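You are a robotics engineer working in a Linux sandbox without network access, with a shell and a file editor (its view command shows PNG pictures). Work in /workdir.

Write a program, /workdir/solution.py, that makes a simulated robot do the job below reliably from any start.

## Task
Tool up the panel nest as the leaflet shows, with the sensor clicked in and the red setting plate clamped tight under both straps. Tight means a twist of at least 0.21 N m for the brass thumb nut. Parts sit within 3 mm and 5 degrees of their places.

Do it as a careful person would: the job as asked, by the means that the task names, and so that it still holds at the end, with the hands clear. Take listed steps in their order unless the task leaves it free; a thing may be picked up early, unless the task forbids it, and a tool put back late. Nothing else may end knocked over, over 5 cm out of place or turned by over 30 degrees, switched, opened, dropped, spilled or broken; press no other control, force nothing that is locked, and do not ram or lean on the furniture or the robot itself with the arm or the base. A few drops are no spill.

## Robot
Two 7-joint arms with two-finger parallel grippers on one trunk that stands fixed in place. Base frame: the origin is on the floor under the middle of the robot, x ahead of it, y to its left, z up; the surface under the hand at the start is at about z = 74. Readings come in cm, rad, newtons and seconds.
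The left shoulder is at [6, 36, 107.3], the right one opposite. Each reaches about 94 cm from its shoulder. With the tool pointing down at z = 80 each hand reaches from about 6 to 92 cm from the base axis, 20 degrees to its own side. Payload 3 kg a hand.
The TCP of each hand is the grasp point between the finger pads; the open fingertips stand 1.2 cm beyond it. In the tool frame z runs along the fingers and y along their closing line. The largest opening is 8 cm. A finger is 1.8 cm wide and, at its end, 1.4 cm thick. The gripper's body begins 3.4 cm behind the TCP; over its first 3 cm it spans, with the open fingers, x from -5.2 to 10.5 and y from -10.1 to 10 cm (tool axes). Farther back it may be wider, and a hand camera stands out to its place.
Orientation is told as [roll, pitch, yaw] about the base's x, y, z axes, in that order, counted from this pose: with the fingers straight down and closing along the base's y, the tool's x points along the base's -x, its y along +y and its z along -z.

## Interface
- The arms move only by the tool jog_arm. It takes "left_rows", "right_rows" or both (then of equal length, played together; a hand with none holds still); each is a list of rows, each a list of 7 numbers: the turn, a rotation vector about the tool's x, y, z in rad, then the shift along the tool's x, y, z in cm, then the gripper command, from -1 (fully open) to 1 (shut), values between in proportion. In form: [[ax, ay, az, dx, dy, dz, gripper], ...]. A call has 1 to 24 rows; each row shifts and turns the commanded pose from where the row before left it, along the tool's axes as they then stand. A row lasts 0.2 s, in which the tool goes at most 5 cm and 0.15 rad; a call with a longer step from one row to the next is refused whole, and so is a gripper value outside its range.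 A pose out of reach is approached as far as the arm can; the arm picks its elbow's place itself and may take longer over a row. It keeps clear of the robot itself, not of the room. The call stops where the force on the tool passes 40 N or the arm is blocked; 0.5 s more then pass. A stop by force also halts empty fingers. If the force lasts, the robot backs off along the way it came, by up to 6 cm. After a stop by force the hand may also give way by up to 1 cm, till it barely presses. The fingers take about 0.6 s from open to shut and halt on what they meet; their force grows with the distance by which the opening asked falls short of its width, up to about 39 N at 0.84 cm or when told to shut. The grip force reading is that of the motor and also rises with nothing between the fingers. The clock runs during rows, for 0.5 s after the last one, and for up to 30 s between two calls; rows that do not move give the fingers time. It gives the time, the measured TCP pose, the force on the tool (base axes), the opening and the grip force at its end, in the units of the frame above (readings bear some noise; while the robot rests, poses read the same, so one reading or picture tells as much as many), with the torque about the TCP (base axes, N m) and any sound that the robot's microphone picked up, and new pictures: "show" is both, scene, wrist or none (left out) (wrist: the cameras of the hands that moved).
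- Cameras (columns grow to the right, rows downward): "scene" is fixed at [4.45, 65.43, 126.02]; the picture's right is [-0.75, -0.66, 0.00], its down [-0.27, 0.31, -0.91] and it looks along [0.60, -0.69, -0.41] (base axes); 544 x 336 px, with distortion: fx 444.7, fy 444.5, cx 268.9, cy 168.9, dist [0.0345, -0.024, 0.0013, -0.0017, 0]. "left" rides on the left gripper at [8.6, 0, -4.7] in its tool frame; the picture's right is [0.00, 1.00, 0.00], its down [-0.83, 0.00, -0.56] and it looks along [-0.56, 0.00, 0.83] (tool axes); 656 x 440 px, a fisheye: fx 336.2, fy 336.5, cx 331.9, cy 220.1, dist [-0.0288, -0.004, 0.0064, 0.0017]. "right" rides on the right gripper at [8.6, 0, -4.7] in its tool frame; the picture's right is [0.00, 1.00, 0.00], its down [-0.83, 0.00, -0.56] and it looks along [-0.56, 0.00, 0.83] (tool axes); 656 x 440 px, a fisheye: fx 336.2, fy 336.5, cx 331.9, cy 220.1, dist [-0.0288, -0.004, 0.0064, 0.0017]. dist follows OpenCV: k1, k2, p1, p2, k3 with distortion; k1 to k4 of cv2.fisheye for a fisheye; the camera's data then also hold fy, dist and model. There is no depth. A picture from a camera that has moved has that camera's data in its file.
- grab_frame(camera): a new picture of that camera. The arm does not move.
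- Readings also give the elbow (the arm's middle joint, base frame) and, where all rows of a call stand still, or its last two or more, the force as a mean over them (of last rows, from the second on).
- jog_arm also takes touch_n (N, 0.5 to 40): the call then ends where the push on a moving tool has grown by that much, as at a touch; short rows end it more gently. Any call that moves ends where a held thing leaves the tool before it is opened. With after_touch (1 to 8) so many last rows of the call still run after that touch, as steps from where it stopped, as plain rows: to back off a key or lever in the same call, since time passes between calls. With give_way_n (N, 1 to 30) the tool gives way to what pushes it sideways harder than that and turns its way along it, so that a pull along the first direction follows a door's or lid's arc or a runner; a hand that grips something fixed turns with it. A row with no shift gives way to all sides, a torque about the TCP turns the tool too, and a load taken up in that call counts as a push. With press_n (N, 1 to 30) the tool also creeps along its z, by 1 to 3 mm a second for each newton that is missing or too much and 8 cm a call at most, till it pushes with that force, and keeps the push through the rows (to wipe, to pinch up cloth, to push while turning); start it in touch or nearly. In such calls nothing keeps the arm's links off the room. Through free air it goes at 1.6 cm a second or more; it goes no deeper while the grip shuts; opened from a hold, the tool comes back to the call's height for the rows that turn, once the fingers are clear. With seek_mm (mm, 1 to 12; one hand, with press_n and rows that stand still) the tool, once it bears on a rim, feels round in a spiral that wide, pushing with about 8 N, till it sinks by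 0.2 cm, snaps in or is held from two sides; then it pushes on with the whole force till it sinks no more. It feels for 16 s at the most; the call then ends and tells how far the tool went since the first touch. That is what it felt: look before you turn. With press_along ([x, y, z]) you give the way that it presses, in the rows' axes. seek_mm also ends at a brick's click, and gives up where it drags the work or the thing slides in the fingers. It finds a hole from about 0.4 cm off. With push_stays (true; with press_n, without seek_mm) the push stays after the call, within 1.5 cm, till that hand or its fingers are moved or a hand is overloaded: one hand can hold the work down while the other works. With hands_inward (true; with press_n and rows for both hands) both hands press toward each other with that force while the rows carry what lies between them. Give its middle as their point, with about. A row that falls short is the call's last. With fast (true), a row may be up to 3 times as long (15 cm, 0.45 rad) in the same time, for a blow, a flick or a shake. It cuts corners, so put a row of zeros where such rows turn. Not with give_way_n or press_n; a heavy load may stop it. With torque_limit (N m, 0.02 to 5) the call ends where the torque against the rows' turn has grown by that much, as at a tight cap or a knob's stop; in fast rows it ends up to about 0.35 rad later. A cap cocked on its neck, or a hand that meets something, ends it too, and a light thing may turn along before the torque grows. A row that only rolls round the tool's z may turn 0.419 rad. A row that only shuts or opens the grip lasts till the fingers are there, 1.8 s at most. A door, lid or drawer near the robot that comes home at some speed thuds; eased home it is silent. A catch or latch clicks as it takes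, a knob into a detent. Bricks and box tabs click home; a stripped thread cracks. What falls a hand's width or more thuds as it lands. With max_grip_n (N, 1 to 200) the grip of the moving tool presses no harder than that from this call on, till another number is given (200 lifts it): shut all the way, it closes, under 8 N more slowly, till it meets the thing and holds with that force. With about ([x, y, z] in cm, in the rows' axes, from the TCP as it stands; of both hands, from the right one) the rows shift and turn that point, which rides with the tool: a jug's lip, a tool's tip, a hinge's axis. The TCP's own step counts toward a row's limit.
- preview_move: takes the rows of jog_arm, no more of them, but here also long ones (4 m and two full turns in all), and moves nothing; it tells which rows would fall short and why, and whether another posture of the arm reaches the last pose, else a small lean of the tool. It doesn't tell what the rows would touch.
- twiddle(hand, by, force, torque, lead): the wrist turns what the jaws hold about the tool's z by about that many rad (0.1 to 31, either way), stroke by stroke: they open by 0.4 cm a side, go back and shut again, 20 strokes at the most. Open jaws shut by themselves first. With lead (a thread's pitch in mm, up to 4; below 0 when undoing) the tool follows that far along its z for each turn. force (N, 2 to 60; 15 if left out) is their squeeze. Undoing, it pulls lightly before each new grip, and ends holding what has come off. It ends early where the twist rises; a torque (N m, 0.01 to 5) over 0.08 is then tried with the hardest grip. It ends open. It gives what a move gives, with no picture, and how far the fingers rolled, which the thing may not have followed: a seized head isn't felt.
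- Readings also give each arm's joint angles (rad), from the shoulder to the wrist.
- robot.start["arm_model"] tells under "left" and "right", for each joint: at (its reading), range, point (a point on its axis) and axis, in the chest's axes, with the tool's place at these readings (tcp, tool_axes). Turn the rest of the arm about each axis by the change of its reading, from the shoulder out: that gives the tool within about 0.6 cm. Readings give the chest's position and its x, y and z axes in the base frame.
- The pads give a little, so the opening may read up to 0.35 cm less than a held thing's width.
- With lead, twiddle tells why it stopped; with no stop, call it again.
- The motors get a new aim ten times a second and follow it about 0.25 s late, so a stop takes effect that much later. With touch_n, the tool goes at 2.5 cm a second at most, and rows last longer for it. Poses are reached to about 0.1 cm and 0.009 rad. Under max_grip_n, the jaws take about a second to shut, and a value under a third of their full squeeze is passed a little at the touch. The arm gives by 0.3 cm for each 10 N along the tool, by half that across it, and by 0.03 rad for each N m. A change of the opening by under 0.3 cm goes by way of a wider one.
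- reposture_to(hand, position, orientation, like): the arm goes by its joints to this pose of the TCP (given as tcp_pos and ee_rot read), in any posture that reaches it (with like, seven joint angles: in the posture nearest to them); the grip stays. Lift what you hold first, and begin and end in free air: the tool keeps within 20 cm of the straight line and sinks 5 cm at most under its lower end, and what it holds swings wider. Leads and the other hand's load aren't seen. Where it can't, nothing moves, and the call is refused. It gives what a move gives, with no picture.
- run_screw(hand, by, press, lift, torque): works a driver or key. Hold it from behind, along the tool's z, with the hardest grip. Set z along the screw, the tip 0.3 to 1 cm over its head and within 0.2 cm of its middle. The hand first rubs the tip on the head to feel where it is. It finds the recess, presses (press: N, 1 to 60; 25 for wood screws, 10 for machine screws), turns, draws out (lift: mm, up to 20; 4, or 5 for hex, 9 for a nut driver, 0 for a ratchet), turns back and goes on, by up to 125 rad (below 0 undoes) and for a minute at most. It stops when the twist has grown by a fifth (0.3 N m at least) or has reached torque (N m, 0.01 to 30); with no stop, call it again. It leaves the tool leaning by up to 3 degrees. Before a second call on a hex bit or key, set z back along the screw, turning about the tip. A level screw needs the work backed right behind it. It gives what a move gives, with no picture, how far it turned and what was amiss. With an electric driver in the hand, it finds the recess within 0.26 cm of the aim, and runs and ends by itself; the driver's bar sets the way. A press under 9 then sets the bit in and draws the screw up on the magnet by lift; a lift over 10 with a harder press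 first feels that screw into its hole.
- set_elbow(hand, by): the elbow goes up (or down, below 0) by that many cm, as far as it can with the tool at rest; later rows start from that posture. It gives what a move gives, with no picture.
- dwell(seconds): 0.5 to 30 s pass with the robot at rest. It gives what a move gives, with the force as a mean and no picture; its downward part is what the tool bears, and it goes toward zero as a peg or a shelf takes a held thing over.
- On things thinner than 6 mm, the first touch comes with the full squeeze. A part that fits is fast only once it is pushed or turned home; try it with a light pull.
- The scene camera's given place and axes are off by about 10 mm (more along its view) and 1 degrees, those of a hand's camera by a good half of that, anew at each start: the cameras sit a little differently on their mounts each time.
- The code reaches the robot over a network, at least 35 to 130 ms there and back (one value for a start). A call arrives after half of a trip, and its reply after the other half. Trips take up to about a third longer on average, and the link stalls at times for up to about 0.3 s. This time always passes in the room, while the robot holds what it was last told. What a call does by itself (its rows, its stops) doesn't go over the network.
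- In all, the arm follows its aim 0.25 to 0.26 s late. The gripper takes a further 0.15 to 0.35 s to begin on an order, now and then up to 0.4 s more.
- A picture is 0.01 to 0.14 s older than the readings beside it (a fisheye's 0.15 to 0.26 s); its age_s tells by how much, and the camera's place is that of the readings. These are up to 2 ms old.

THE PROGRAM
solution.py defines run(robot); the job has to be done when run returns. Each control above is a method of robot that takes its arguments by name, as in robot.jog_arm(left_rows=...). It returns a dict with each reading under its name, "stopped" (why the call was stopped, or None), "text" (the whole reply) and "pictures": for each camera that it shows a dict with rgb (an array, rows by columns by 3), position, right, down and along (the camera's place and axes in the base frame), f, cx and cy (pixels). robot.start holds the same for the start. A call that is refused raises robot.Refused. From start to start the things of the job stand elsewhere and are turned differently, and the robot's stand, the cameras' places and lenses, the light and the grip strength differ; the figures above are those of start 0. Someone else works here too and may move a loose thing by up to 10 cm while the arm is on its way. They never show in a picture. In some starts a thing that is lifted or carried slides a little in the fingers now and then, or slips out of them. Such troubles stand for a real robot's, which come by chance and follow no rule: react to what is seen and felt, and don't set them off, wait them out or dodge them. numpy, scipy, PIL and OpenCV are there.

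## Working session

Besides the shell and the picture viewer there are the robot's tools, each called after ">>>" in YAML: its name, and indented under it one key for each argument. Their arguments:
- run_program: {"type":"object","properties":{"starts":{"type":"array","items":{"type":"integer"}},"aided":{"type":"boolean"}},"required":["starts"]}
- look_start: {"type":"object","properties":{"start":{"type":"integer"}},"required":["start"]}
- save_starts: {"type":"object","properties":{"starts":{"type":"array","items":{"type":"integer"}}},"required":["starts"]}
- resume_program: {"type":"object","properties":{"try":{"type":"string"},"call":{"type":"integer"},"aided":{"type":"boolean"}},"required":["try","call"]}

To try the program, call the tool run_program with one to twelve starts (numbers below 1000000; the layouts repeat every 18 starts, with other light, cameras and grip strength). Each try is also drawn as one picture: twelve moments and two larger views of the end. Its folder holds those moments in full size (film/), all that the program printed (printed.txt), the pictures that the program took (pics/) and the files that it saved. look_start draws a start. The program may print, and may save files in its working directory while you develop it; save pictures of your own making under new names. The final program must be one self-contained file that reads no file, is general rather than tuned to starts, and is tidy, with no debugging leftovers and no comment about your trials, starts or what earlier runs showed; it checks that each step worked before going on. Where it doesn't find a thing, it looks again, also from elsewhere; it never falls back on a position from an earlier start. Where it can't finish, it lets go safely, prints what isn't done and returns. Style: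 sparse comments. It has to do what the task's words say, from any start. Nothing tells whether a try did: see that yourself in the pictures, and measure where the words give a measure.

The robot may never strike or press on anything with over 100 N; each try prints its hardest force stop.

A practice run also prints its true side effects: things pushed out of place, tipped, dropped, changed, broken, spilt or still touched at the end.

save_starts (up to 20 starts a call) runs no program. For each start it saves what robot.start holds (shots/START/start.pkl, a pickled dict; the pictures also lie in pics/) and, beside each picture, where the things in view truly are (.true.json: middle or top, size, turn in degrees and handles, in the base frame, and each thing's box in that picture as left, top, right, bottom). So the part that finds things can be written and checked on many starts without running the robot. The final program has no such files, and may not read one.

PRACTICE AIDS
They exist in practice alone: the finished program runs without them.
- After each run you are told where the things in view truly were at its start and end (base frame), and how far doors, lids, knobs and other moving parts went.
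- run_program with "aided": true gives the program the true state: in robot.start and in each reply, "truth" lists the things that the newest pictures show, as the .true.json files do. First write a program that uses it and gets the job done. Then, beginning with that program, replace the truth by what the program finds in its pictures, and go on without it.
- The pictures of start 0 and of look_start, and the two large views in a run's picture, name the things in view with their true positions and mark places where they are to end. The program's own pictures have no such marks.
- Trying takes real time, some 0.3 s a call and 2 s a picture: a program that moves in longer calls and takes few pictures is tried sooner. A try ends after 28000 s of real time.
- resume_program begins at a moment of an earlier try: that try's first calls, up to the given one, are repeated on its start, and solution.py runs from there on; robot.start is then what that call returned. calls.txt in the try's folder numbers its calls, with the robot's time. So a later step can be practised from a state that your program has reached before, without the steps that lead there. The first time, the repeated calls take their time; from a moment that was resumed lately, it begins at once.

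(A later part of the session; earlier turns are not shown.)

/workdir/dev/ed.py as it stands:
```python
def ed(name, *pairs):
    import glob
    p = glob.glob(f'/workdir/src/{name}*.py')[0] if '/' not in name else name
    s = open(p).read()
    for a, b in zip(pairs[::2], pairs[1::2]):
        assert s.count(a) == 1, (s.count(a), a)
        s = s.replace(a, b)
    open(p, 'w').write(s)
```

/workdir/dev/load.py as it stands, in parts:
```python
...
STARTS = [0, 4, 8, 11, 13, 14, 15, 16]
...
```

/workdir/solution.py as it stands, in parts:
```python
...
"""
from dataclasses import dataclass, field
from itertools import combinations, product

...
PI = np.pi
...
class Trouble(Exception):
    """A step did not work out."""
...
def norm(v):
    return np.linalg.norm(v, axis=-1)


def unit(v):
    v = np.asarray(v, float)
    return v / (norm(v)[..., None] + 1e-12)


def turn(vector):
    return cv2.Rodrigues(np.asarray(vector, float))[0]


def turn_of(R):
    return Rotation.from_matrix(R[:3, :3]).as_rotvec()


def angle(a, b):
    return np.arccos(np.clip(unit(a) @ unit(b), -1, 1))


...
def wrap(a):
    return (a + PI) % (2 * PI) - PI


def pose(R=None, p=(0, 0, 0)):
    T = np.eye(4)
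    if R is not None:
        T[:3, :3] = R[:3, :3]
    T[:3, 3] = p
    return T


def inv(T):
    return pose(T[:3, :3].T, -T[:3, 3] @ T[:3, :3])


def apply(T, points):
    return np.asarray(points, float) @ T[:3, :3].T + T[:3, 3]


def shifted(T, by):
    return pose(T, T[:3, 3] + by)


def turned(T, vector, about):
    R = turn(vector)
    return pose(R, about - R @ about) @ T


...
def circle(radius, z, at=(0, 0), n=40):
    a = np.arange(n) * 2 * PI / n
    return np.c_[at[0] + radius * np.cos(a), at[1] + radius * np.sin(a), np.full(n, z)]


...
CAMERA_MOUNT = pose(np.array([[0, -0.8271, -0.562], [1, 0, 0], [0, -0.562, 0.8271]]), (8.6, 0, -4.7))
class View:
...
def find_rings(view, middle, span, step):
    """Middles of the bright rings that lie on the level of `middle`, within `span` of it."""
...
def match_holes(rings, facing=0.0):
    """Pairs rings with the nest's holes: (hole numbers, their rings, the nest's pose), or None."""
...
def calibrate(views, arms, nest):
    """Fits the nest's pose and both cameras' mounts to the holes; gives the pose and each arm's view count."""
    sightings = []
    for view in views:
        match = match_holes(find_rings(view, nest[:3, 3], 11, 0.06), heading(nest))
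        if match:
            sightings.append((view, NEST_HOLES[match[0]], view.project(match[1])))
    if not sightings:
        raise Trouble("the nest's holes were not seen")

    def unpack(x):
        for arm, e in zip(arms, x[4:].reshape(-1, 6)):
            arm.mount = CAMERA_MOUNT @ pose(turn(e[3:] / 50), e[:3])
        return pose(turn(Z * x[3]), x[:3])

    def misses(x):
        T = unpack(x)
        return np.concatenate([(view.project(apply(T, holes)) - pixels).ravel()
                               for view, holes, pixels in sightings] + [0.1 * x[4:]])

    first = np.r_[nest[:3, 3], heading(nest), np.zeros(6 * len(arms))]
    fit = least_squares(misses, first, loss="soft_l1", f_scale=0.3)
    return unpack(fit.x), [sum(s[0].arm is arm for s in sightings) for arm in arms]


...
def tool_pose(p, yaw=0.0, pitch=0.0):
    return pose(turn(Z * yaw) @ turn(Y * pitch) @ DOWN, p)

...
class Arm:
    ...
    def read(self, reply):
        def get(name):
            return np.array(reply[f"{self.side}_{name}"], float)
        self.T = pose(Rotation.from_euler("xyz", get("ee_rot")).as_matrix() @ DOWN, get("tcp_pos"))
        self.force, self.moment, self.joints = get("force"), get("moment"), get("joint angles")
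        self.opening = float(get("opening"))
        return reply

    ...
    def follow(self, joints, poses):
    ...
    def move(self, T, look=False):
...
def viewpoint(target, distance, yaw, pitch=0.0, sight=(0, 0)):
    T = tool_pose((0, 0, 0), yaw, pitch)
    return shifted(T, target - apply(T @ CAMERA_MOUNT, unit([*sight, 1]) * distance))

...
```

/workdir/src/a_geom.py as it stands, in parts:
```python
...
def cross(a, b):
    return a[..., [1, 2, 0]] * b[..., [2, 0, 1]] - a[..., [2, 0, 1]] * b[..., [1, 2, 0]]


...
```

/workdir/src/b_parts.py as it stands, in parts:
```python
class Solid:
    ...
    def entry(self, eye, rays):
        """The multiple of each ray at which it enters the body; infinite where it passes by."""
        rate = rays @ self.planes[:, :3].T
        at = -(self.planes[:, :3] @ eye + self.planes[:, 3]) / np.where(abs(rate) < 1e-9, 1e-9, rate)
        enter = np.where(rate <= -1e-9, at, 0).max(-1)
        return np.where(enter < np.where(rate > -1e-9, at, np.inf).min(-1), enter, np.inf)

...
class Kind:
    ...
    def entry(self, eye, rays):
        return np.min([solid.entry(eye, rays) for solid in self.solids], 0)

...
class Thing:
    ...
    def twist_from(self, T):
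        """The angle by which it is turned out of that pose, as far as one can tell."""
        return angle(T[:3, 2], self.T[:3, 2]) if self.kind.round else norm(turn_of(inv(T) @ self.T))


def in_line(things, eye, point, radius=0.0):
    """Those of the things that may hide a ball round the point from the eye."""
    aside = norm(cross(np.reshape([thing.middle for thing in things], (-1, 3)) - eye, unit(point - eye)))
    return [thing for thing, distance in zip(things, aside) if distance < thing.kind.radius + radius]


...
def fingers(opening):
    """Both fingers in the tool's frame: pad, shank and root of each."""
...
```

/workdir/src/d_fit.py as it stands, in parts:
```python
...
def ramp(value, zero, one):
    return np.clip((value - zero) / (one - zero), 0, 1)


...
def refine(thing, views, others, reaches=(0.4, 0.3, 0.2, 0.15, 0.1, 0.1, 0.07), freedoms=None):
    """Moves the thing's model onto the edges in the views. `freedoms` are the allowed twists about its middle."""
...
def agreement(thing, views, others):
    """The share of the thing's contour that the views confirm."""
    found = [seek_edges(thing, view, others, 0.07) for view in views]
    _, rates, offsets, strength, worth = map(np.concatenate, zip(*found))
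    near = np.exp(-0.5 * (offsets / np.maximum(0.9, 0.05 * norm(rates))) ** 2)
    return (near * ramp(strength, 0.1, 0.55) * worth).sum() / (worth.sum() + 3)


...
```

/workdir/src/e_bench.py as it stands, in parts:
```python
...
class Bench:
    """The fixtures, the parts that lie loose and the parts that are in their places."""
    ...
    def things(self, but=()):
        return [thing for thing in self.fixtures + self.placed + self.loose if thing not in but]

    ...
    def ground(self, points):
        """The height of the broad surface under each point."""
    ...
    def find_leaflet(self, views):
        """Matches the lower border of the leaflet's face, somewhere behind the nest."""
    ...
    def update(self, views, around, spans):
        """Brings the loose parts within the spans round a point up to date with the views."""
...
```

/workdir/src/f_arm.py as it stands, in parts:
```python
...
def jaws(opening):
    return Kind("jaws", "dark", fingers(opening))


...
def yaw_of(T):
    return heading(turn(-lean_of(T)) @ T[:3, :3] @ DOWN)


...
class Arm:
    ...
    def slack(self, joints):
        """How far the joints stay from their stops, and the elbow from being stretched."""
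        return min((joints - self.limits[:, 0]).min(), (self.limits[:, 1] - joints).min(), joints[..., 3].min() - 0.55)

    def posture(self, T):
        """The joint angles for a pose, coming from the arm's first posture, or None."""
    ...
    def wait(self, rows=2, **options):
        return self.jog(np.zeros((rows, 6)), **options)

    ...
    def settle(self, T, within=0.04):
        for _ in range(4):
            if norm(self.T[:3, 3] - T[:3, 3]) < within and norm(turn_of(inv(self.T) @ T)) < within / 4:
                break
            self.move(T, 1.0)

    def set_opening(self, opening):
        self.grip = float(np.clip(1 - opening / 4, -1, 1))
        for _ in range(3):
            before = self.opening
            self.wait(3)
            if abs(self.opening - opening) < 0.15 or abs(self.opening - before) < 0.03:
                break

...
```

```bash
cd /workdir && cat > src/g_grip.py <<'E'
# ---------------------------------------------------------------- ways to hold a part

def all_round(z, width, cost=0.0):
    return [((0, 0, z), across, width, cost) for across in circle(1, 0, n=24)[:12]]


# the point between the pads, the closing direction, the width there, and how unwelcome the grip is
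GRIPS = {
    SENSOR: all_round(0.5, 1.6) + all_round(-0.5, 1.0),
    SHOE: all_round(0.6, 1.7) + all_round(-0.55, 0.8),
    LOCATOR: [((-0.3, -0.3, 1), unit(X - Y), 4.2, 0.2), ((-0.3, 0.6, 1), X, 3.0, 0), ((0.6, -0.3, 1), Y, 3.0, 0),
              ((0.6, -1.25, 1), X, 1.2, 0), ((-1.25, 0.6, 1), Y, 1.2, 0), ((0.6, 0.6, 1), Z, 2.0, 0.1)],
    PLATE: all_round(2.4, 2.5),
    RISER: all_round(1.5, 2.0),
    STRAP: [((x, 0, 0.5), Y, 2.0, 0.2 * abs(x - 1.4)) for x in (-0.4, 0.5, 1.4, 2.5, 3.6)]
    + [((1.6, 0, 0.5), X, 6.0, 0.6)],
    NUT: all_round(1.2, 2.8),
}
PAD, PAD_SIZE, TIP_GAP = 0.34, 0.87, 0.15  # the pads' middle along the tool, their half size, room at their tips


@dataclass
class Grasp:
    T: np.ndarray  # the tool in the part's frame
    width: float
    opening: float


def grasps(thing, ground=None):
    """(cost, grasp) for each way to take the part: from above where it lies on a ground, else from all sides."""
    up = thing.T[2, :3]
    spin = turn(Z * np.arctan2(up[1], up[0])) if thing.kind.round else np.eye(3)
    for (at, across, width, cost), side in product(GRIPS[thing.kind], (1, -1)):
        y = side * spin @ across
        if ground is not None and abs(y @ up) > 0.42:
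            continue
        square = -Z if abs(y[2]) < 0.5 else X
        floors = [(np.sign(at[2]) * Z, 0.0)] + ([] if ground is None else [(up, ground - thing.T[2, 3])])
        for pitch in np.arange(32) * PI / 16:
            z = turn(y * pitch) @ square
            lean = 0.0 if ground is None else angle(z, -up)
            if lean > 1.05:
                continue
            x, pad = cross(y, z), np.array(at, float)
            for normal, height in floors:
                flat = normal - (normal @ y) * y
                depth = PAD_SIZE * (abs(normal @ x) + abs(normal @ z)) + (width / 2 + 2) * abs(normal @ y)
                if norm(flat) > 0.5:
                    pad += max(0, height + TIP_GAP + depth - normal @ pad) * flat / (flat @ flat)
            off_middle = max(abs((pad - at) @ x), abs((pad - at) @ z))
            if off_middle < 0.85:
                T = pose(np.c_[x, y, z], pad - PAD * z)
                awkward = cost + 0.5 * lean + 0.3 * abs(np.sin(2 * pitch)) + 0.3 * off_middle
                yield awkward, Grasp(T, width, width + 1.2)
                yield awkward + 0.4, Grasp(T, width, width + 0.6)


def alike_poses(kind, T):
    """The poses that are as good as T for such a part."""
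    count = 24 if kind.round else 2 if kind is PLATE else 1
    return [T @ pose(turn(Z * 2 * PI * n / count)) for n in range(count)]


def upward(T):
    """The steepest way up along which the fingers keep their distance from what is between them."""
    return unit(Z - T[2, 1] * T[:3, 1])


def cheapest(options, surcharge, most=600):
    """Of (cost, item) pairs, the one whose cost with the item's surcharge is about the least."""
    best = np.inf, None
    for cost, item in sorted(options, key=lambda option: option[0])[:most]:
        if cost > best[0] - 0.15:
            break
        best = min(best, (cost + surcharge(item), item), key=lambda option: option[0])
    return best


E
cat > src/h_crew.py <<'E'
# ---------------------------------------------------------------- moving and looking about the bench

class Crew:
    """Both arms, with what they have seen of the bench."""

    def __init__(self, robot):
        self.robot, self.arms = robot, (Arm(robot, "left"), Arm(robot, "right"))
        self.bench = None

    def other(self, arm):
        return self.arms[arm is self.arms[0]]

    def arms_for(self, point):
        """Both arms, the one on the point's side first."""
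        return self.arms[::1 if point[1] > 0.5 * self.bench.nest[1, 3] else -1]

    def strain(self, arm, T, opening):
        """How awkward it is to bring the hand down to that pose; infinite where it cannot be done."""
        tips, gap = apply(T, jaws(round(opening, 1)).skin), self.bench.gap
        if gap(tips, horizon=0.2) < 0.06:
            return np.inf
        body = gap(apply(T, HAND.skin), horizon=1.3)
        if body < 0.3:
            return np.inf
        passing = gap(tips + np.outer((0.5, 1.4, 2.5), upward(T))[:, None], horizon=0.6)
        joints = arm.posture(T) if passing > 0.06 else None
        if joints is None or gap(arm.bulk(joints)[:7], horizon=7) < 6.5:
            return np.inf
        return ramp(passing, 0.5, 0.05) + 0.5 * ramp(body, 1.2, 0.3) + 0.6 * ramp(arm.slack(joints), 0.4, 0.12)

    def passable(self, arm, corners, laps):
        """Whether the arm can go through these poses, clear of everything."""
        points = [HAND.skin, jaws(round(arm.opening, 1)).skin]
        points = np.vstack(points + ([apply(arm.held.T, arm.held.kind.skin)] if arm.held else []))
        beside = self.other(arm).bulk(self.other(arm).joints)
        joints = arm.joints
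        for A, B in zip([arm.T] + corners, corners):
            across, spin = norm((B - A)[:2, 3]), norm(turn_of(inv(A) @ B))
            clearance = 0.05 if across < 0.5 and spin < 0.05 else 1.0
            floor = self.bench.level + (4.0 if across > 5 else 0.0)
            for T in way(A, B, 1.6, laps * (spin > 0.05)):
                swept = apply(T, points)
                if swept[:, 2].min() < floor or self.bench.gap(swept, horizon=1.1) < clearance:
                    return False
            passed = arm.follow(joints, way(A, B, 4.8, laps * (spin > 0.05)))
            if passed is None or arm.slack(passed) < min(0.05, arm.slack(arm.joints) - 0.02):
                return False
            for joints in passed:
                bulk = arm.bulk(joints)
                if norm(bulk[:, None] - beside).min() < 13 or self.bench.gap(bulk[:7], horizon=7) < 6:
                    return False
        return True

    def travel(self, arm, T):
        """Goes to the pose: straight if the way is free, else up, across and down."""
        routes = [[T]]
        for height in self.bench.level + np.array([7, 9, 11, 14, 19, 28]):
            routes.append([shifted(P, Z * max(0, height - P[2, 3])) for P in (arm.T, T)] + [T])
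        for (A, B, _), yaw in product(routes[4:], (0, -PI / 2, PI / 2)):
            routes.append([A, tool_pose((46, arm.outward * 22, self.bench.level + 24), yaw), B, T])
        for route, laps in product(routes, (0, 1)):
            corners = [B for A, B in zip([arm.T] + route, route) if not np.allclose(A, B)]
            if self.passable(arm, corners, laps):
                for corner in corners:
                    arm.move(corner, laps=laps * (norm(turn_of(inv(arm.T) @ corner)) > 0.05))
                return
        raise Trouble(f"no free way for the {arm.side} arm")

    def park(self, arm):
        if norm((arm.T - arm.rest)[:3, 3]) > 3:
            self.travel(arm, arm.rest)

    def look(self, arm):
        view = arm.look()
        view.fixtures = self.bench.fixtures
        return view

    def survey(self):
        """Finds the nest and the leaflet, sets the cameras true by the nest's holes, and lists the parts."""
        views = []
        for arm in self.arms:
            arm.move(arm.rest)
        for arm in self.arms:
            for x, y in ((66, 46), (66, 14), (42, 14), (42, 50)):
                arm.move(pose(arm.rest, (x, y * arm.outward, arm.rest[2, 3])))
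                views.append(arm.look())
        matches = [match_holes(find_rings(view, np.array([62, 0, 76.0]), 30, 0.1)) for view in views]
        if not any(matches):
            raise Trouble("the nest was not found")
        self.set_true(views, max(filter(None, matches), key=lambda match: len(match[0]))[2])
        for arm in self.arms:
            for distance, yaw, pitch, sight in ((20, 1.4, -0.6, (0, 0)), (18, 0, -0.3, (0.3, 0)),
                                                (13, -0.6, 0, (0, 0.1)), (19, -1.4, -0.6, (0, 0)),
                                                (19, -2.6, 0.1, (-0.2, -0.2))):
                T = viewpoint(self.bench.nest[:3, 3], distance, yaw * arm.outward, pitch, sight)
                if self.strain(arm, T, arm.opening) < np.inf:
                    with suppress(Trouble):
                        self.travel(arm, T)
                        views.append(arm.look())
            self.park(arm)
        self.set_true(views, self.bench.nest)
        self.bench.update(views, apply(self.bench.nest, (3, 0, 0)), (36, 63))

    def set_true(self, views, nest):
        self.bench = Bench(calibrate(views, self.arms, nest))
        self.bench.find_leaflet(views[:8])

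    def close_views(self, arm, point, distance=16):
        """Two pictures of a place, from different sides."""
        self.park(self.other(arm))
        around = point + circle(0.8, -0.5, n=5)
        screens = [thing for thing in self.bench.things() if norm(thing.middle - point) > 1.2]
        views = []

        def drawback(T):
            eye = apply(T, CAMERA_MOUNT[:3, 3])
            hidden = sum((thing.entry(eye, around - eye) < 0.98).mean() for thing in in_line(screens, eye, point, 1))
            alike = sum(ramp(angle(eye - point, view.eye - point), 0.7, 0.2) for view in views)
            return 1.5 * hidden + 2 * alike + self.strain(arm, shifted(T, -Z), arm.opening)

        for sight in ((0.45, -0.3), (-0.45, -0.05)):
            _, T = cheapest([(0.25 * abs(spin) + abs(pitch) + 0.1 * more,
                              viewpoint(point, distance + more, yaw_of(arm.T) + spin, pitch, sight))
                             for spin, pitch, more in product(np.arange(-3, 3.1, 0.5), (0, -0.35, 0.3), (0, 7))],
                            drawback)
            if T is None:
                raise Trouble(f"the {arm.side} hand cannot look there")
            self.travel(arm, T)
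            views.append(self.look(arm))
        return views

    def inspect(self, point, span=8, distance=16):
        """Looks closely at a place and brings the parts there up to date."""
        views = self.close_views(self.arms_for(point)[0], point, distance)
        self.bench.update(views, point, (span, span))
        return views

    def search(self, kind, last_seen):
        """Looks for a loose part: round where one was last seen, then all over the bench."""
        places = apply(self.bench.nest, list(product((-19, 0, 16), np.arange(-54, 55, 18), (-1,))))
        places = sorted(places, key=lambda place: norm(place - last_seen))
        for place, span, distance in [(last_seen, 10, 16)] + [(p, 20, 23) for p in [last_seen] + places]:
            with suppress(Trouble):
                self.inspect(place, span, distance)
            if any(thing.kind is kind for thing in self.bench.loose):
                return
        raise Trouble(f"no loose {kind.name} was found")


E
cat > src/i_hands.py <<'E'
# ---------------------------------------------------------------- handling the parts

# how far above its seat a part can first touch something, and the push that seats it (N)
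MOUTH = {SENSOR: 1.0, SHOE: 1.1, LOCATOR: 1.0, PLATE: 0.8, RISER: 4.6, STRAP: 2.5, NUT: 1.5}
PUSH = {SENSOR: 22, SHOE: 8, LOCATOR: 10, PLATE: 8, RISER: 6, STRAP: 6, NUT: 5}

# which way to turn down in putting a part back on the bench, so that it is easier to take; the best first
LANDINGS = {
    LOCATOR: [LOCATOR.rests[0], (0.25, 0, -1), (0, 0.25, -1), (-0.08, -0.08, -1), X, Y, (1, -0.8, 0), (-0.8, 1, 0)],
    RISER: [-Z, (0.3, 0, -1), (-0.3, 0, -1)],
    NUT: [-Z, (0.2, 0, -1), (-0.2, 0, -1)],
    STRAP: [-Z, (0, 0.6, -1), (0, -0.6, -1)],
}


class Hands(Crew):
    def placing(self, arm, kind, grasp, goals):
        """The best pose in which to seat a part that is held like that: (cost, (pose, opening to let go))."""
        options = []
        for T, more in product([T for goal in goals for T in alike_poses(kind, goal)], (1.2, 0.6)):
            tool = T @ grasp.T
            lean = angle(tool[:3, 2], -Z)
            if lean < 0.85:
                options.append((0.5 * lean + 0.04 * abs(wrap(yaw_of(tool) - yaw_of(arm.T))) + 0.4 * (more < 1),
                                (T, grasp.width + more)))
        return cheapest(options, lambda option: self.strain(arm, option[0] @ grasp.T, option[1]))

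    def taking(self, arm, thing, sequel):
        """The best grasp on a loose part, given the cost of what is to follow: (cost, grasp)."""
        def surcharge(grasp):
            strain = self.strain(arm, thing.T @ grasp.T, grasp.opening)
            return strain if np.isinf(strain) else strain + sequel(grasp)

        return cheapest([(cost + 0.04 * abs(wrap(yaw_of(thing.T @ grasp.T) - yaw_of(arm.T))), grasp)
                         for cost, grasp in grasps(thing, self.bench.ground(thing.middle))], surcharge)

    def pick(self, arm, thing, grasp, views):
        self.park(self.other(arm))
        T = thing.T @ grasp.T
        rise = upward(T)
        clear = apply(thing.T, thing.kind.corners)[:, 2].max() - apply(T, jaws(1.0).corners)[:, 2].min()
        self.travel(arm, shifted(T, (clear + 1.8) * rise))
        arm.set_opening(grasp.opening)
        arm.move(shifted(T, (clear + 0.8) * rise))
        view, others = self.look(arm), self.bench.things([thing])
        fit = refine(thing, views + [view], others, (0.12, 0.1, 0.07), LEVEL_MOVES[:3 if thing.kind.round else 4])
        if agreement(fit, [view], others) < 0.3:
            raise Trouble(f"the {thing.kind.name} is no longer where it was")
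        T = fit.T @ grasp.T
        arm.move(shifted(T, (clear + 0.2) * rise))
        self.close_on(arm, thing.kind, T, grasp)
        self.bench.loose.remove(thing)
        self.last_seen = thing.middle
        arm.move(shifted(arm.T, 4 * Z), 1.5)
        self.see_held(arm)

    def close_on(self, arm, kind, T, grasp):
        """Goes the last bit to the part, feeling for obstacles, and shuts the fingers on it."""
        if arm.move(T, 0.35, touch_n=5) and norm((arm.T - T)[:3, 3]) > 0.25:
            raise Trouble(f"the fingers met something on their way to the {kind.name}")
        arm.settle(T)
        arm.set_opening(0)
        if not grasp.width - 0.45 < arm.opening < grasp.width + 0.2:
            raise Trouble(f"the fingers did not get hold of the {kind.name}")
        miss = inv(arm.T) @ T
        arm.held = Thing(kind, pose(turn(Y * turn_of(miss)), miss[:3, 3] * (1, 0, 1)) @ inv(grasp.T))

    def see_held(self, arm):
        """Measures how the part sits in the fingers."""
        view, load, others = self.look(arm), arm.load, self.bench.things()
        x, y, z = arm.T[:3, :3].T
        freedoms = [np.r_[x, 0, 0, 0], np.r_[z, 0, 0, 0], np.r_[0, 0, 0, y]]
        if load.kind in (LOCATOR, PLATE):
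            freedoms.append(np.r_[0, 0, 0, load.T[:3, 2]])
        fit = refine(load, [view], others, (0.2, 0.15, 0.1, 0.1, 0.07, 0.05), freedoms)
        if fit.score < 0.65:
            for pitch, aside, deeper in product((0, -0.3, 0.3), (0, -0.4, 0.4), (0, 0.4)):
                guess = Thing(load.kind, shifted(turned(load.T, pitch * y, load.middle), aside * x + deeper * z))
                slid = refine(guess, [view], others, (0.3, 0.2, 0.15, 0.1, 0.1, 0.07, 0.05), freedoms)
                fit = slid if slid.score > fit.score + 0.05 else fit
        if fit.score > 0.35:
            arm.held = Thing(load.kind, inv(arm.T) @ fit.T)

    def present_grasp(self, arm):
        return Grasp(inv(arm.held.T), round(arm.opening + 0.1, 1), arm.opening)

    def let_go(self, arm, opening, lift):
        self.last_seen, arm.held = arm.load.middle, None
        arm.set_opening(opening)
        arm.move(shifted(arm.T, lift * upward(arm.T)), 1.5)

    def seat(self, arm, goals):
        """Puts the held part into one of the places and lets go; gives that place."""
        kind = arm.held.kind
        _, choice = self.placing(arm, kind, self.present_grasp(arm), [shifted(goal, 0.2 * Z) for goal in goals])
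        if choice is None:
            raise Trouble(f"the {kind.name} cannot be seated as it is held")
        goal, opening = shifted(choice[0], -0.2 * Z), choice[1]

        def above(height):
            return shifted(goal, height * Z) @ inv(arm.held.T)

        def short():
            return arm.load.T[2, 3] - goal[2, 3]

        self.travel(arm, above(MOUTH[kind] + 2.0))
        arm.move(above(MOUTH[kind] + 1.0))
        self.see_held(arm)
        arm.move(above(MOUTH[kind] + 0.6))
        arm.move(above(MOUTH[kind] + 0.25))
        arm.settle(above(MOUTH[kind] + 0.2))
        arm.move(above(-0.3), 0.15, touch_n=4)
        if short() > 0.15:
            arm.wait(3, press_n=PUSH[kind], seek_mm=4, press_along=(-arm.T[2, :3]).tolist())
        if kind is SENSOR:
            arm.wait(8, press_n=PUSH[kind], press_along=(-arm.T[2, :3]).tolist())
        if short() > 0.3 and kind is not NUT:
            raise Trouble(f"the {kind.name} did not go in")
        if kind is NUT:
            for _ in range(4):
                reply = arm.read(self.robot.twiddle(hand=arm.side, by=30, force=20, torque=0.3, lead=1.25))
                if reply["stopped"]:
                    break
        self.let_go(arm, opening, 4.0)
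        return goal


E
cat > src/j_job.py <<'E'
# ---------------------------------------------------------------- the job

class Job(Hands):
    def places(self):
        """The leaflet's steps: each sort of part with the places that it is to fill."""
        def at(x, y, z=0.0, quarters=0):
            return self.bench.nest @ pose(turn(Z * quarters * PI / 2), (x, y, z))

        corners = (1, 1), (-1, 1), (-1, -1), (1, -1)
        return [(SENSOR, [at(0, 0)]),
                (SHOE, [at(2.0 * a, 3.4 * b) for a, b in corners]),
                (LOCATOR, [at(4.525 * a, 6.025 * b, 0, n) for n, (a, b) in enumerate(corners)]),
                (PLATE, [at(0, 0, 1.2)]),
                (RISER, [at(0, side * STUD_AT) for side in (1, -1)]),
                (STRAP, [at(0, side * STUD_AT, 2.1, -side) for side in (1, -1)]),
                (NUT, [at(0, side * STUD_AT, 3.1) for side in (1, -1)])]

    def fetch(self, kind, goals):
        if not any(thing.kind is kind for thing in self.bench.loose):
            self.search(kind, self.last_seen)
        nest = self.bench.nest[:3, 3]
        thing = min((t for t in self.bench.loose if t.kind is kind), key=lambda t: norm(t.middle - nest) + 100 * (t.tilt > 0.7))
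        views = self.inspect(thing.middle)
        near = [t for t in self.bench.loose if t.kind is kind and norm(t.middle - thing.middle) < 1.5]
        if not near:
            self.last_seen = thing.middle
            raise Trouble(f"the {kind.name} is no longer where it was")
        thing = near[0]
        for arm in self.arms_for(thing.middle):
            _, grasp = self.taking(arm, thing, lambda grasp: self.placing(arm, kind, grasp, goals)[0])
            if grasp:
                self.pick(arm, thing, grasp, views)
                return arm
        return None

    def fit(self, kind, goals):
        for attempt in range(3):
            try:
                arm = self.fetch(kind, goals)
                if arm is None:
                    print("skip", kind.name)
                    goals.pop()
                    return
                goal = self.seat(arm, goals)
                view = self.look(arm)
                fit = refine(Thing(kind, goal), [view], self.bench.things())
                print(kind.name, (fit.T - goal)[:3, 3].round(2), round(fit.twist_from(goal), 2), round(fit.score, 2))
                self.bench.placed.append(Thing(kind, goal))
                goals.pop(int(np.argmin([norm((goal - g)[:3, 3]) for g in goals])))
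                return
            except Trouble as trouble:
                print(trouble)
                for arm in self.arms:
                    if arm.T[2, 3] < 90:
                        arm.held = None
                        arm.set_opening(arm.opening + 1)
                        arm.move(shifted(arm.T, 5 * Z))
        goals.pop()

    def run(self):
        self.survey()
        self.last_seen = self.bench.nest[:3, 3]
        for kind, goals in self.places():
            while goals:
                self.fit(kind, goals)
        for arm in self.arms:
            self.park(arm)


def run(robot):
    Job(robot).run()
E
python - <<'E'
exec(open('/workdir/dev/ed.py').read())
ed('a_','from dataclasses','from contextlib import suppress\nfrom dataclasses','combinations, product','product')
ed('c_','''    """Fits the nest's pose and both cameras' mounts to the holes; gives the pose and each arm's view count."""''',
'''    """Fits the nest's pose and both cameras' mounts to the holes; gives the pose."""''',
'''    return unpack(fit.x), [sum(s[0].arm is arm for s in sightings) for arm in arms]''','''    return unpack(fit.x)''')
E
cat > dev/z_debug.py <<'E'


# ---- development only
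import pickle as _pk, time as _tm, builtins as _bi, traceback as _tb
np.set_printoptions(precision=2, suppress=True, linewidth=200)
_LOG = []
def _log(*a):
    _LOG.append(' '.join(str(x) for x in a))
def print(*a):
    _log('##', *a); _bi.print(_REC.n if _REC else '', *[str(x)[:110] for x in a])
_REC = None
class _Rec:
    def __init__(s, robot): s.r, s.start, s.Refused, s.calls, s.n = robot, robot.start, robot.Refused, [], 0
    def __getattr__(s, name):
        def f(**kw):
            s.n += 1
            try: rep = getattr(s.r, name)(**kw)
            except s.Refused as e:
                s.calls.append((name, kw, str(e))); _log(s.n, name, 'REFUSED', e); raise
            s.calls.append((name, kw, _strip(rep)))
            side = kw.get('hand') or ('left' if 'left_rows' in kw else 'right')
            rows = kw.get(side + '_rows')
            opts = {k: (np.round(v, 2).tolist() if isinstance(v, (list, float)) else v) for k, v in kw.items() if not k.endswith('_rows') and k not in ('hand', 'press_along')}
            extra = [l for l in rep['text'].split('\n') if not l.startswith(('left_', 'right_', 'time_s', 'chest', 'truth')) and 'pics/' not in l and l.strip()]
            g = lambda k: np.array(rep.get(f'{side}_{k}', 0))
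            _log(s.n, '%.0fs' % rep.get('time_s', 0), side[0].upper(), name if name != 'jog_arm' else '%dr' % len(rows), opts or '', g('tcp_pos'), g('ee_rot'), 'F', g('force').round(0), 'Mz', g('moment').ravel()[-1], 'o', g('opening'), '|'.join(extra)[:400])
            return rep
        return f
def _strip(rep):
    rep = dict(rep); rep['pictures'] = {k: {a: b for a, b in p.items() if a != 'rgb'} for k, p in (rep.get('pictures') or {}).items()}
    return rep
def _brief(x):
    if isinstance(x, Thing): return f'{x.kind.name}{x.middle} t{np.degrees(x.tilt):.0f} s{x.score:.2f}'
    if isinstance(x, Arm): return x.side
    if isinstance(x, Kind): return x.name
    if isinstance(x, Grasp): return f'G(p{x.T[:3,3]} y{x.T[:3,1]} z{x.T[:3,2]} w{x.width} o{x.opening:.1f})'
    if isinstance(x, View): return 'v'
    if isinstance(x, np.ndarray): return str(x[:3, 3] if x.shape == (4, 4) else x)
    if isinstance(x, (list, tuple)): return '(' + ','.join(map(_brief, x[:4])) + ')'
    if isinstance(x, float): return '%.2f' % x
    return 'f' if callable(x) else str(x)
def _trace(cls, name):
    f = getattr(cls, name)
    def g(self, *a, **k):
        _log('>', name, *map(_brief, a)); t = _tm.process_time()
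        before = a[0].held if name == 'see_held' else None
        r = f(self, *a, **k); t = _tm.process_time() - t
        if before:
            h = a[0].held; _log('  held moved', h.middle - before.middle, np.degrees(turn_of(h.T @ inv(before.T))).round(1), 'mid', h.middle, 'score %.2f' % h.score)
        elif r is not None or t > 5: _log('<', name, _brief(r), '%.0fs' % t)
        return r
    setattr(cls, name, g)
for _n in 'survey inspect search taking pick see_held seat let_go hand_over put_down tighten verify recover fetch press_home straighten check standing'.split():
    if hasattr(Job, _n): _trace(Job, _n)
_run = run
def run(robot):
    global _REC
    _REC = _Rec(robot)
    try: _run(_REC)
    except Exception:
        _log(_tb.format_exc()); raise
    finally:
        if not getattr(robot, 'is_replay', False) is True:
            open('log.txt', 'w').write('\n'.join(_LOG) + '\n')
            _pk.dump((_strip(robot.start), _REC.calls), open('rec.pkl', 'wb'))
E
cat > dev/build.sh <<'E'
#!/bin/sh
cd /workdir
if [ "$1" = final ]; then cat src/*.py > solution.py; else cat src/*.py dev/z_debug.py $1 > solution.py; fi
python -c "import solution" && wc -l solution.py; rm -rf __pycache__
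E
chmod +x dev/build.sh; dev/build.sh
cat > dev/t4.py <<'E'
exec(open('dev/load.py').read())
class R: pass
for s in STARTS:
    D=load(s); r=R(); r.start=pickle.load(open(f'shots/{s}/start.pkl','rb'))
    J=Job(r); J.bench=B=Bench(D['nest']); B.find_leaflet(D['views'][:8])
    import os
    if not os.path.exists(f'dev/loose{s}.pkl'):
        B.update(D['views'],apply(B.nest,[3,-3,0]),(32,60)); pickle.dump([(t.kind.name,t.T) for t in B.loose],open(f'dev/loose{s}.pkl','wb'))
    B.loose=[Thing([k for k in KINDS if k.name==n][0],T) for n,T in pickle.load(open(f'dev/loose{s}.pkl','rb'))]
    print('==',s); out=[]
    for kind,goals in J.places():
        for thing in sorted([t for t in B.loose if t.kind is kind],key=lambda t:norm(t.middle-B.nest[:3,3])):
            t0=time.time()
            for arm in J.arms_for(thing.middle):
                c,g=J.taking(arm,thing,lambda g:J.placing(arm,kind,g,goals)[0])
                if g: break
            if g:
                c2,(T,o)=J.placing(arm,kind,g,goals)
                out.append('%s %s %.1f/%.1f l%.0f/%.0f w%.1f %.0fs'%(kind.name[-4:],arm.side[0],c,c2,np.degrees(angle((thing.T@g.T)[:3,2],-Z)),np.degrees(angle((T@g.T)[:3,2],-Z)),g.width,time.time()-t0))
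            else: out.append('NONE %s t%.0f %.0fs'%(kind.name,np.degrees(thing.tilt),time.time()-t0)); T=goals[0]
            B.loose.remove(thing); B.placed.append(Thing(kind,T)); goals.pop(int(np.argmin([norm((T-q)[:3,3]) for q in goals])))
    print(' | '.join(out))
E
python dev/t4.py
```

```text
1371 solution.py
== 0
nsor l 0.2/0.0 l0/0 w1.6 1s | shoe r 0.2/0.1 l0/0 w1.7 0s | shoe l 0.6/0.1 l11/11 w1.7 2s | shoe l 0.2/0.1 l0/0 w1.7 0s | shoe l 0.3/0.1 l0/0 w1.7 0s | ator l 0.5/0.0 l28/0 w3.0 0s | ator l 0.6/0.0 l28/0 w3.0 0s | NONE corner locator t28 0s | NONE corner locator t28 1s | late r 0.1/0.1 l0/0 w2.5 0s | iser r 0.4/0.4 l0/0 w2.0 5s | iser r 0.4/0.4 l0/0 w2.0 3s | lamp r 0.2/0.1 l0/0 w2.0 0s | lamp r 0.8/0.3 l11/11 w2.0 0s |  nut r 0.0/0.0 l0/0 w2.8 0s |  nut r 0.0/0.0 l0/0 w2.8 0s
== 4
nsor l 0.2/0.0 l0/0 w1.6 0s | shoe r 0.2/0.0 l0/0 w1.7 0s | shoe l 0.2/0.1 l0/0 w1.7 0s | shoe l 0.2/0.0 l0/0 w1.7 0s | NONE lifter shoe t180 2s | NONE corner locator t28 0s | ator l 1.4/0.3 l19/23 w3.0 1s | ator l 0.7/0.2 l21/11 w3.0 0s | ator l 0.7/0.2 l21/11 w3.0 0s | late r 0.0/0.0 l0/0 w2.5 0s | iser l 0.4/0.4 l0/0 w2.0 5s | iser r 0.4/0.4 l0/0 w2.0 3s | lamp r 0.3/0.1 l0/0 w2.0 0s | lamp r 0.4/0.1 l0/0 w2.0 0s |  nut r 0.0/0.0 l0/0 w2.8 0s |  nut r 0.0/0.0 l0/0 w2.8 0s
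== 8
nsor l 0.2/0.0 l0/0 w1.6 0s | shoe l 0.2/0.0 l0/0 w1.7 0s | NONE lifter shoe t0 1s | shoe l 0.2/0.0 l0/0 w1.7 0s | shoe l 0.4/0.2 l0/0 w1.7 2s | ator l 0.9/0.0 l28/0 w3.0 0s | ator l 0.9/0.2 l21/11 w3.0 0s | ator l 0.8/0.3 l19/23 w3.0 0s | ator l 3.7/1.7 l39/11 w4.2 0s | late r 0.0/0.0 l0/0 w2.5 0s | iser r 0.4/0.4 l0/0 w2.0 5s | iser r 0.4/0.4 l0/0 w2.0 2s | lamp r 0.3/0.1 l0/0 w2.0 0s | lamp r 0.6/0.1 l0/0 w2.0 0s |  nut r 0.0/0.0 l0/0 w2.8 0s |  nut r 0.7/0.2 l23/23 w2.8 0s
== 11
nsor l 0.3/0.0 l0/0 w1.6 0s | shoe r 0.2/0.1 l0/0 w1.7 0s | shoe l 0.5/0.1 l11/11 w1.7 3s | shoe l 0.3/0.2 l0/0 w1.7 0s | shoe l 0.5/0.1 l11/11 w1.7 0s | ator l 2.2/0.1 l21/11 w3.0 0s | ator r 2.9/1.7 l17/11 w4.2 1s | NONE corner locator t90 1s | ator l 1.2/0.6 l19/23 w3.0 0s | late r 0.1/0.1 l1/0 w2.5 0s | iser r 0.4/0.4 l0/0 w2.0 5s | iser r 0.4/0.4 l0/0 w2.0 3s | lamp r 0.3/0.1 l0/0 w2.0 0s | lamp r 0.8/0.3 l11/11 w2.0 0s |  nut r 0.0/0.0 l0/0 w2.8 0s |  nut r 1.3/0.3 l34/34 w2.8 1s
== 13
nsor l 0.6/0.2 l11/11 w1.6 1s | shoe l 1.0/0.2 l22/23 w1.7 1s | shoe l 0.2/0.0 l0/0 w1.7 0s | NONE lifter shoe t180 5s | shoe l 1.2/0.4 l22/23 w1.7 1s | ator l 1.2/0.3 l19/23 w3.0 0s | ator l 0.6/0.1 l21/11 w3.0 0s | ator l 0.1/0.0 l11/0 w3.0 0s | ator l 0.6/0.1 l28/0 w3.0 0s | late r 0.0/0.0 l0/0 w2.5 0s | iser r 0.4/0.4 l0/0 w2.0 5s | iser r 0.4/0.4 l0/0 w2.0 3s | lamp r 1.7/0.4 l34/34 w2.0 1s | lamp r 0.3/0.1 l0/0 w2.0 0s |  nut r 0.1/0.0 l0/0 w2.8 0s |  nut r 0.0/0.0 l0/0 w2.8 0s
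== 14
nsor r 0.2/0.0 l0/0 w1.6 0s | shoe l 0.2/0.0 l0/0 w1.7 0s | shoe l 0.2/0.0 l0/0 w1.7 0s | shoe l 0.3/0.2 l0/0 w1.7 0s | ator r 0.5/0.0 l28/0 w3.0 0s | ator l 0.8/0.1 l21/11 w3.0 0s | ator l 0.8/0.2 l21/11 w3.0 0s | ator l 1.0/0.5 l21/11 w3.0 1s | late r 0.0/0.0 l0/0 w2.5 0s | iser r 0.4/0.4 l0/0 w2.0 9s | iser r 0.4/0.4 l0/0 w2.0 3s | lamp r 0.2/0.1 l0/0 w2.0 0s | lamp r 0.3/0.1 l0/0 w2.0 0s |  nut r 0.0/0.0 l0/0 w2.8 0s |  nut r 0.0/0.0 l0/0 w2.8 0s
== 15
nsor l 0.2/0.0 l0/0 w1.6 0s | NONE lifter shoe t90 0s | shoe l 0.3/0.1 l0/0 w1.7 0s | NONE lifter shoe t180 6s | NONE lifter shoe t170 5s | ator l 1.6/0.2 l46/23 w3.0 0s | ator l 0.7/0.2 l21/11 w3.0 0s | ator l 0.7/0.1 l21/11 w3.0 0s | ator l 0.8/0.2 l21/11 w3.0 0s | late r 0.1/0.1 l0/0 w2.5 0s | iser r 0.4/0.4 l0/0 w2.0 6s | iser r 0.6/0.4 l0/0 w2.0 7s | lamp r 0.9/0.1 l0/0 w2.0 0s | lamp r 0.6/0.1 l0/0 w2.0 0s |  nut r 0.0/0.0 l0/0 w2.8 0s |  nut r 0.0/0.0 l0/0 w2.8 0s
== 16
nsor l 0.5/0.1 l11/11 w1.6 0s | shoe r 0.3/0.0 l0/0 w1.7 0s | NONE lifter shoe t180 4s | shoe l 0.3/0.1 l0/0 w1.7 0s | shoe l 0.3/0.1 l0/0 w1.7 0s | ator l 1.2/0.4 l23/34 w3.0 1s | ator l 0.5/0.0 l28/0 w3.0 0s | ator l 0.7/0.1 l21/11 w3.0 0s | NONE corner locator t90 0s | late r 0.0/0.0 l0/0 w2.5 0s | iser r 0.4/0.4 l0/0 w2.0 5s | iser r 0.4/0.4 l0/0 w2.0 3s | lamp r 0.3/0.1 l0/0 w2.0 0s | lamp r 0.7/0.1 l0/0 w2.0 0s |  nut r 0.0/0.0 l0/0 w2.8 0s |  nut r 0.1/0.0 l0/0 w2.8 0s
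```

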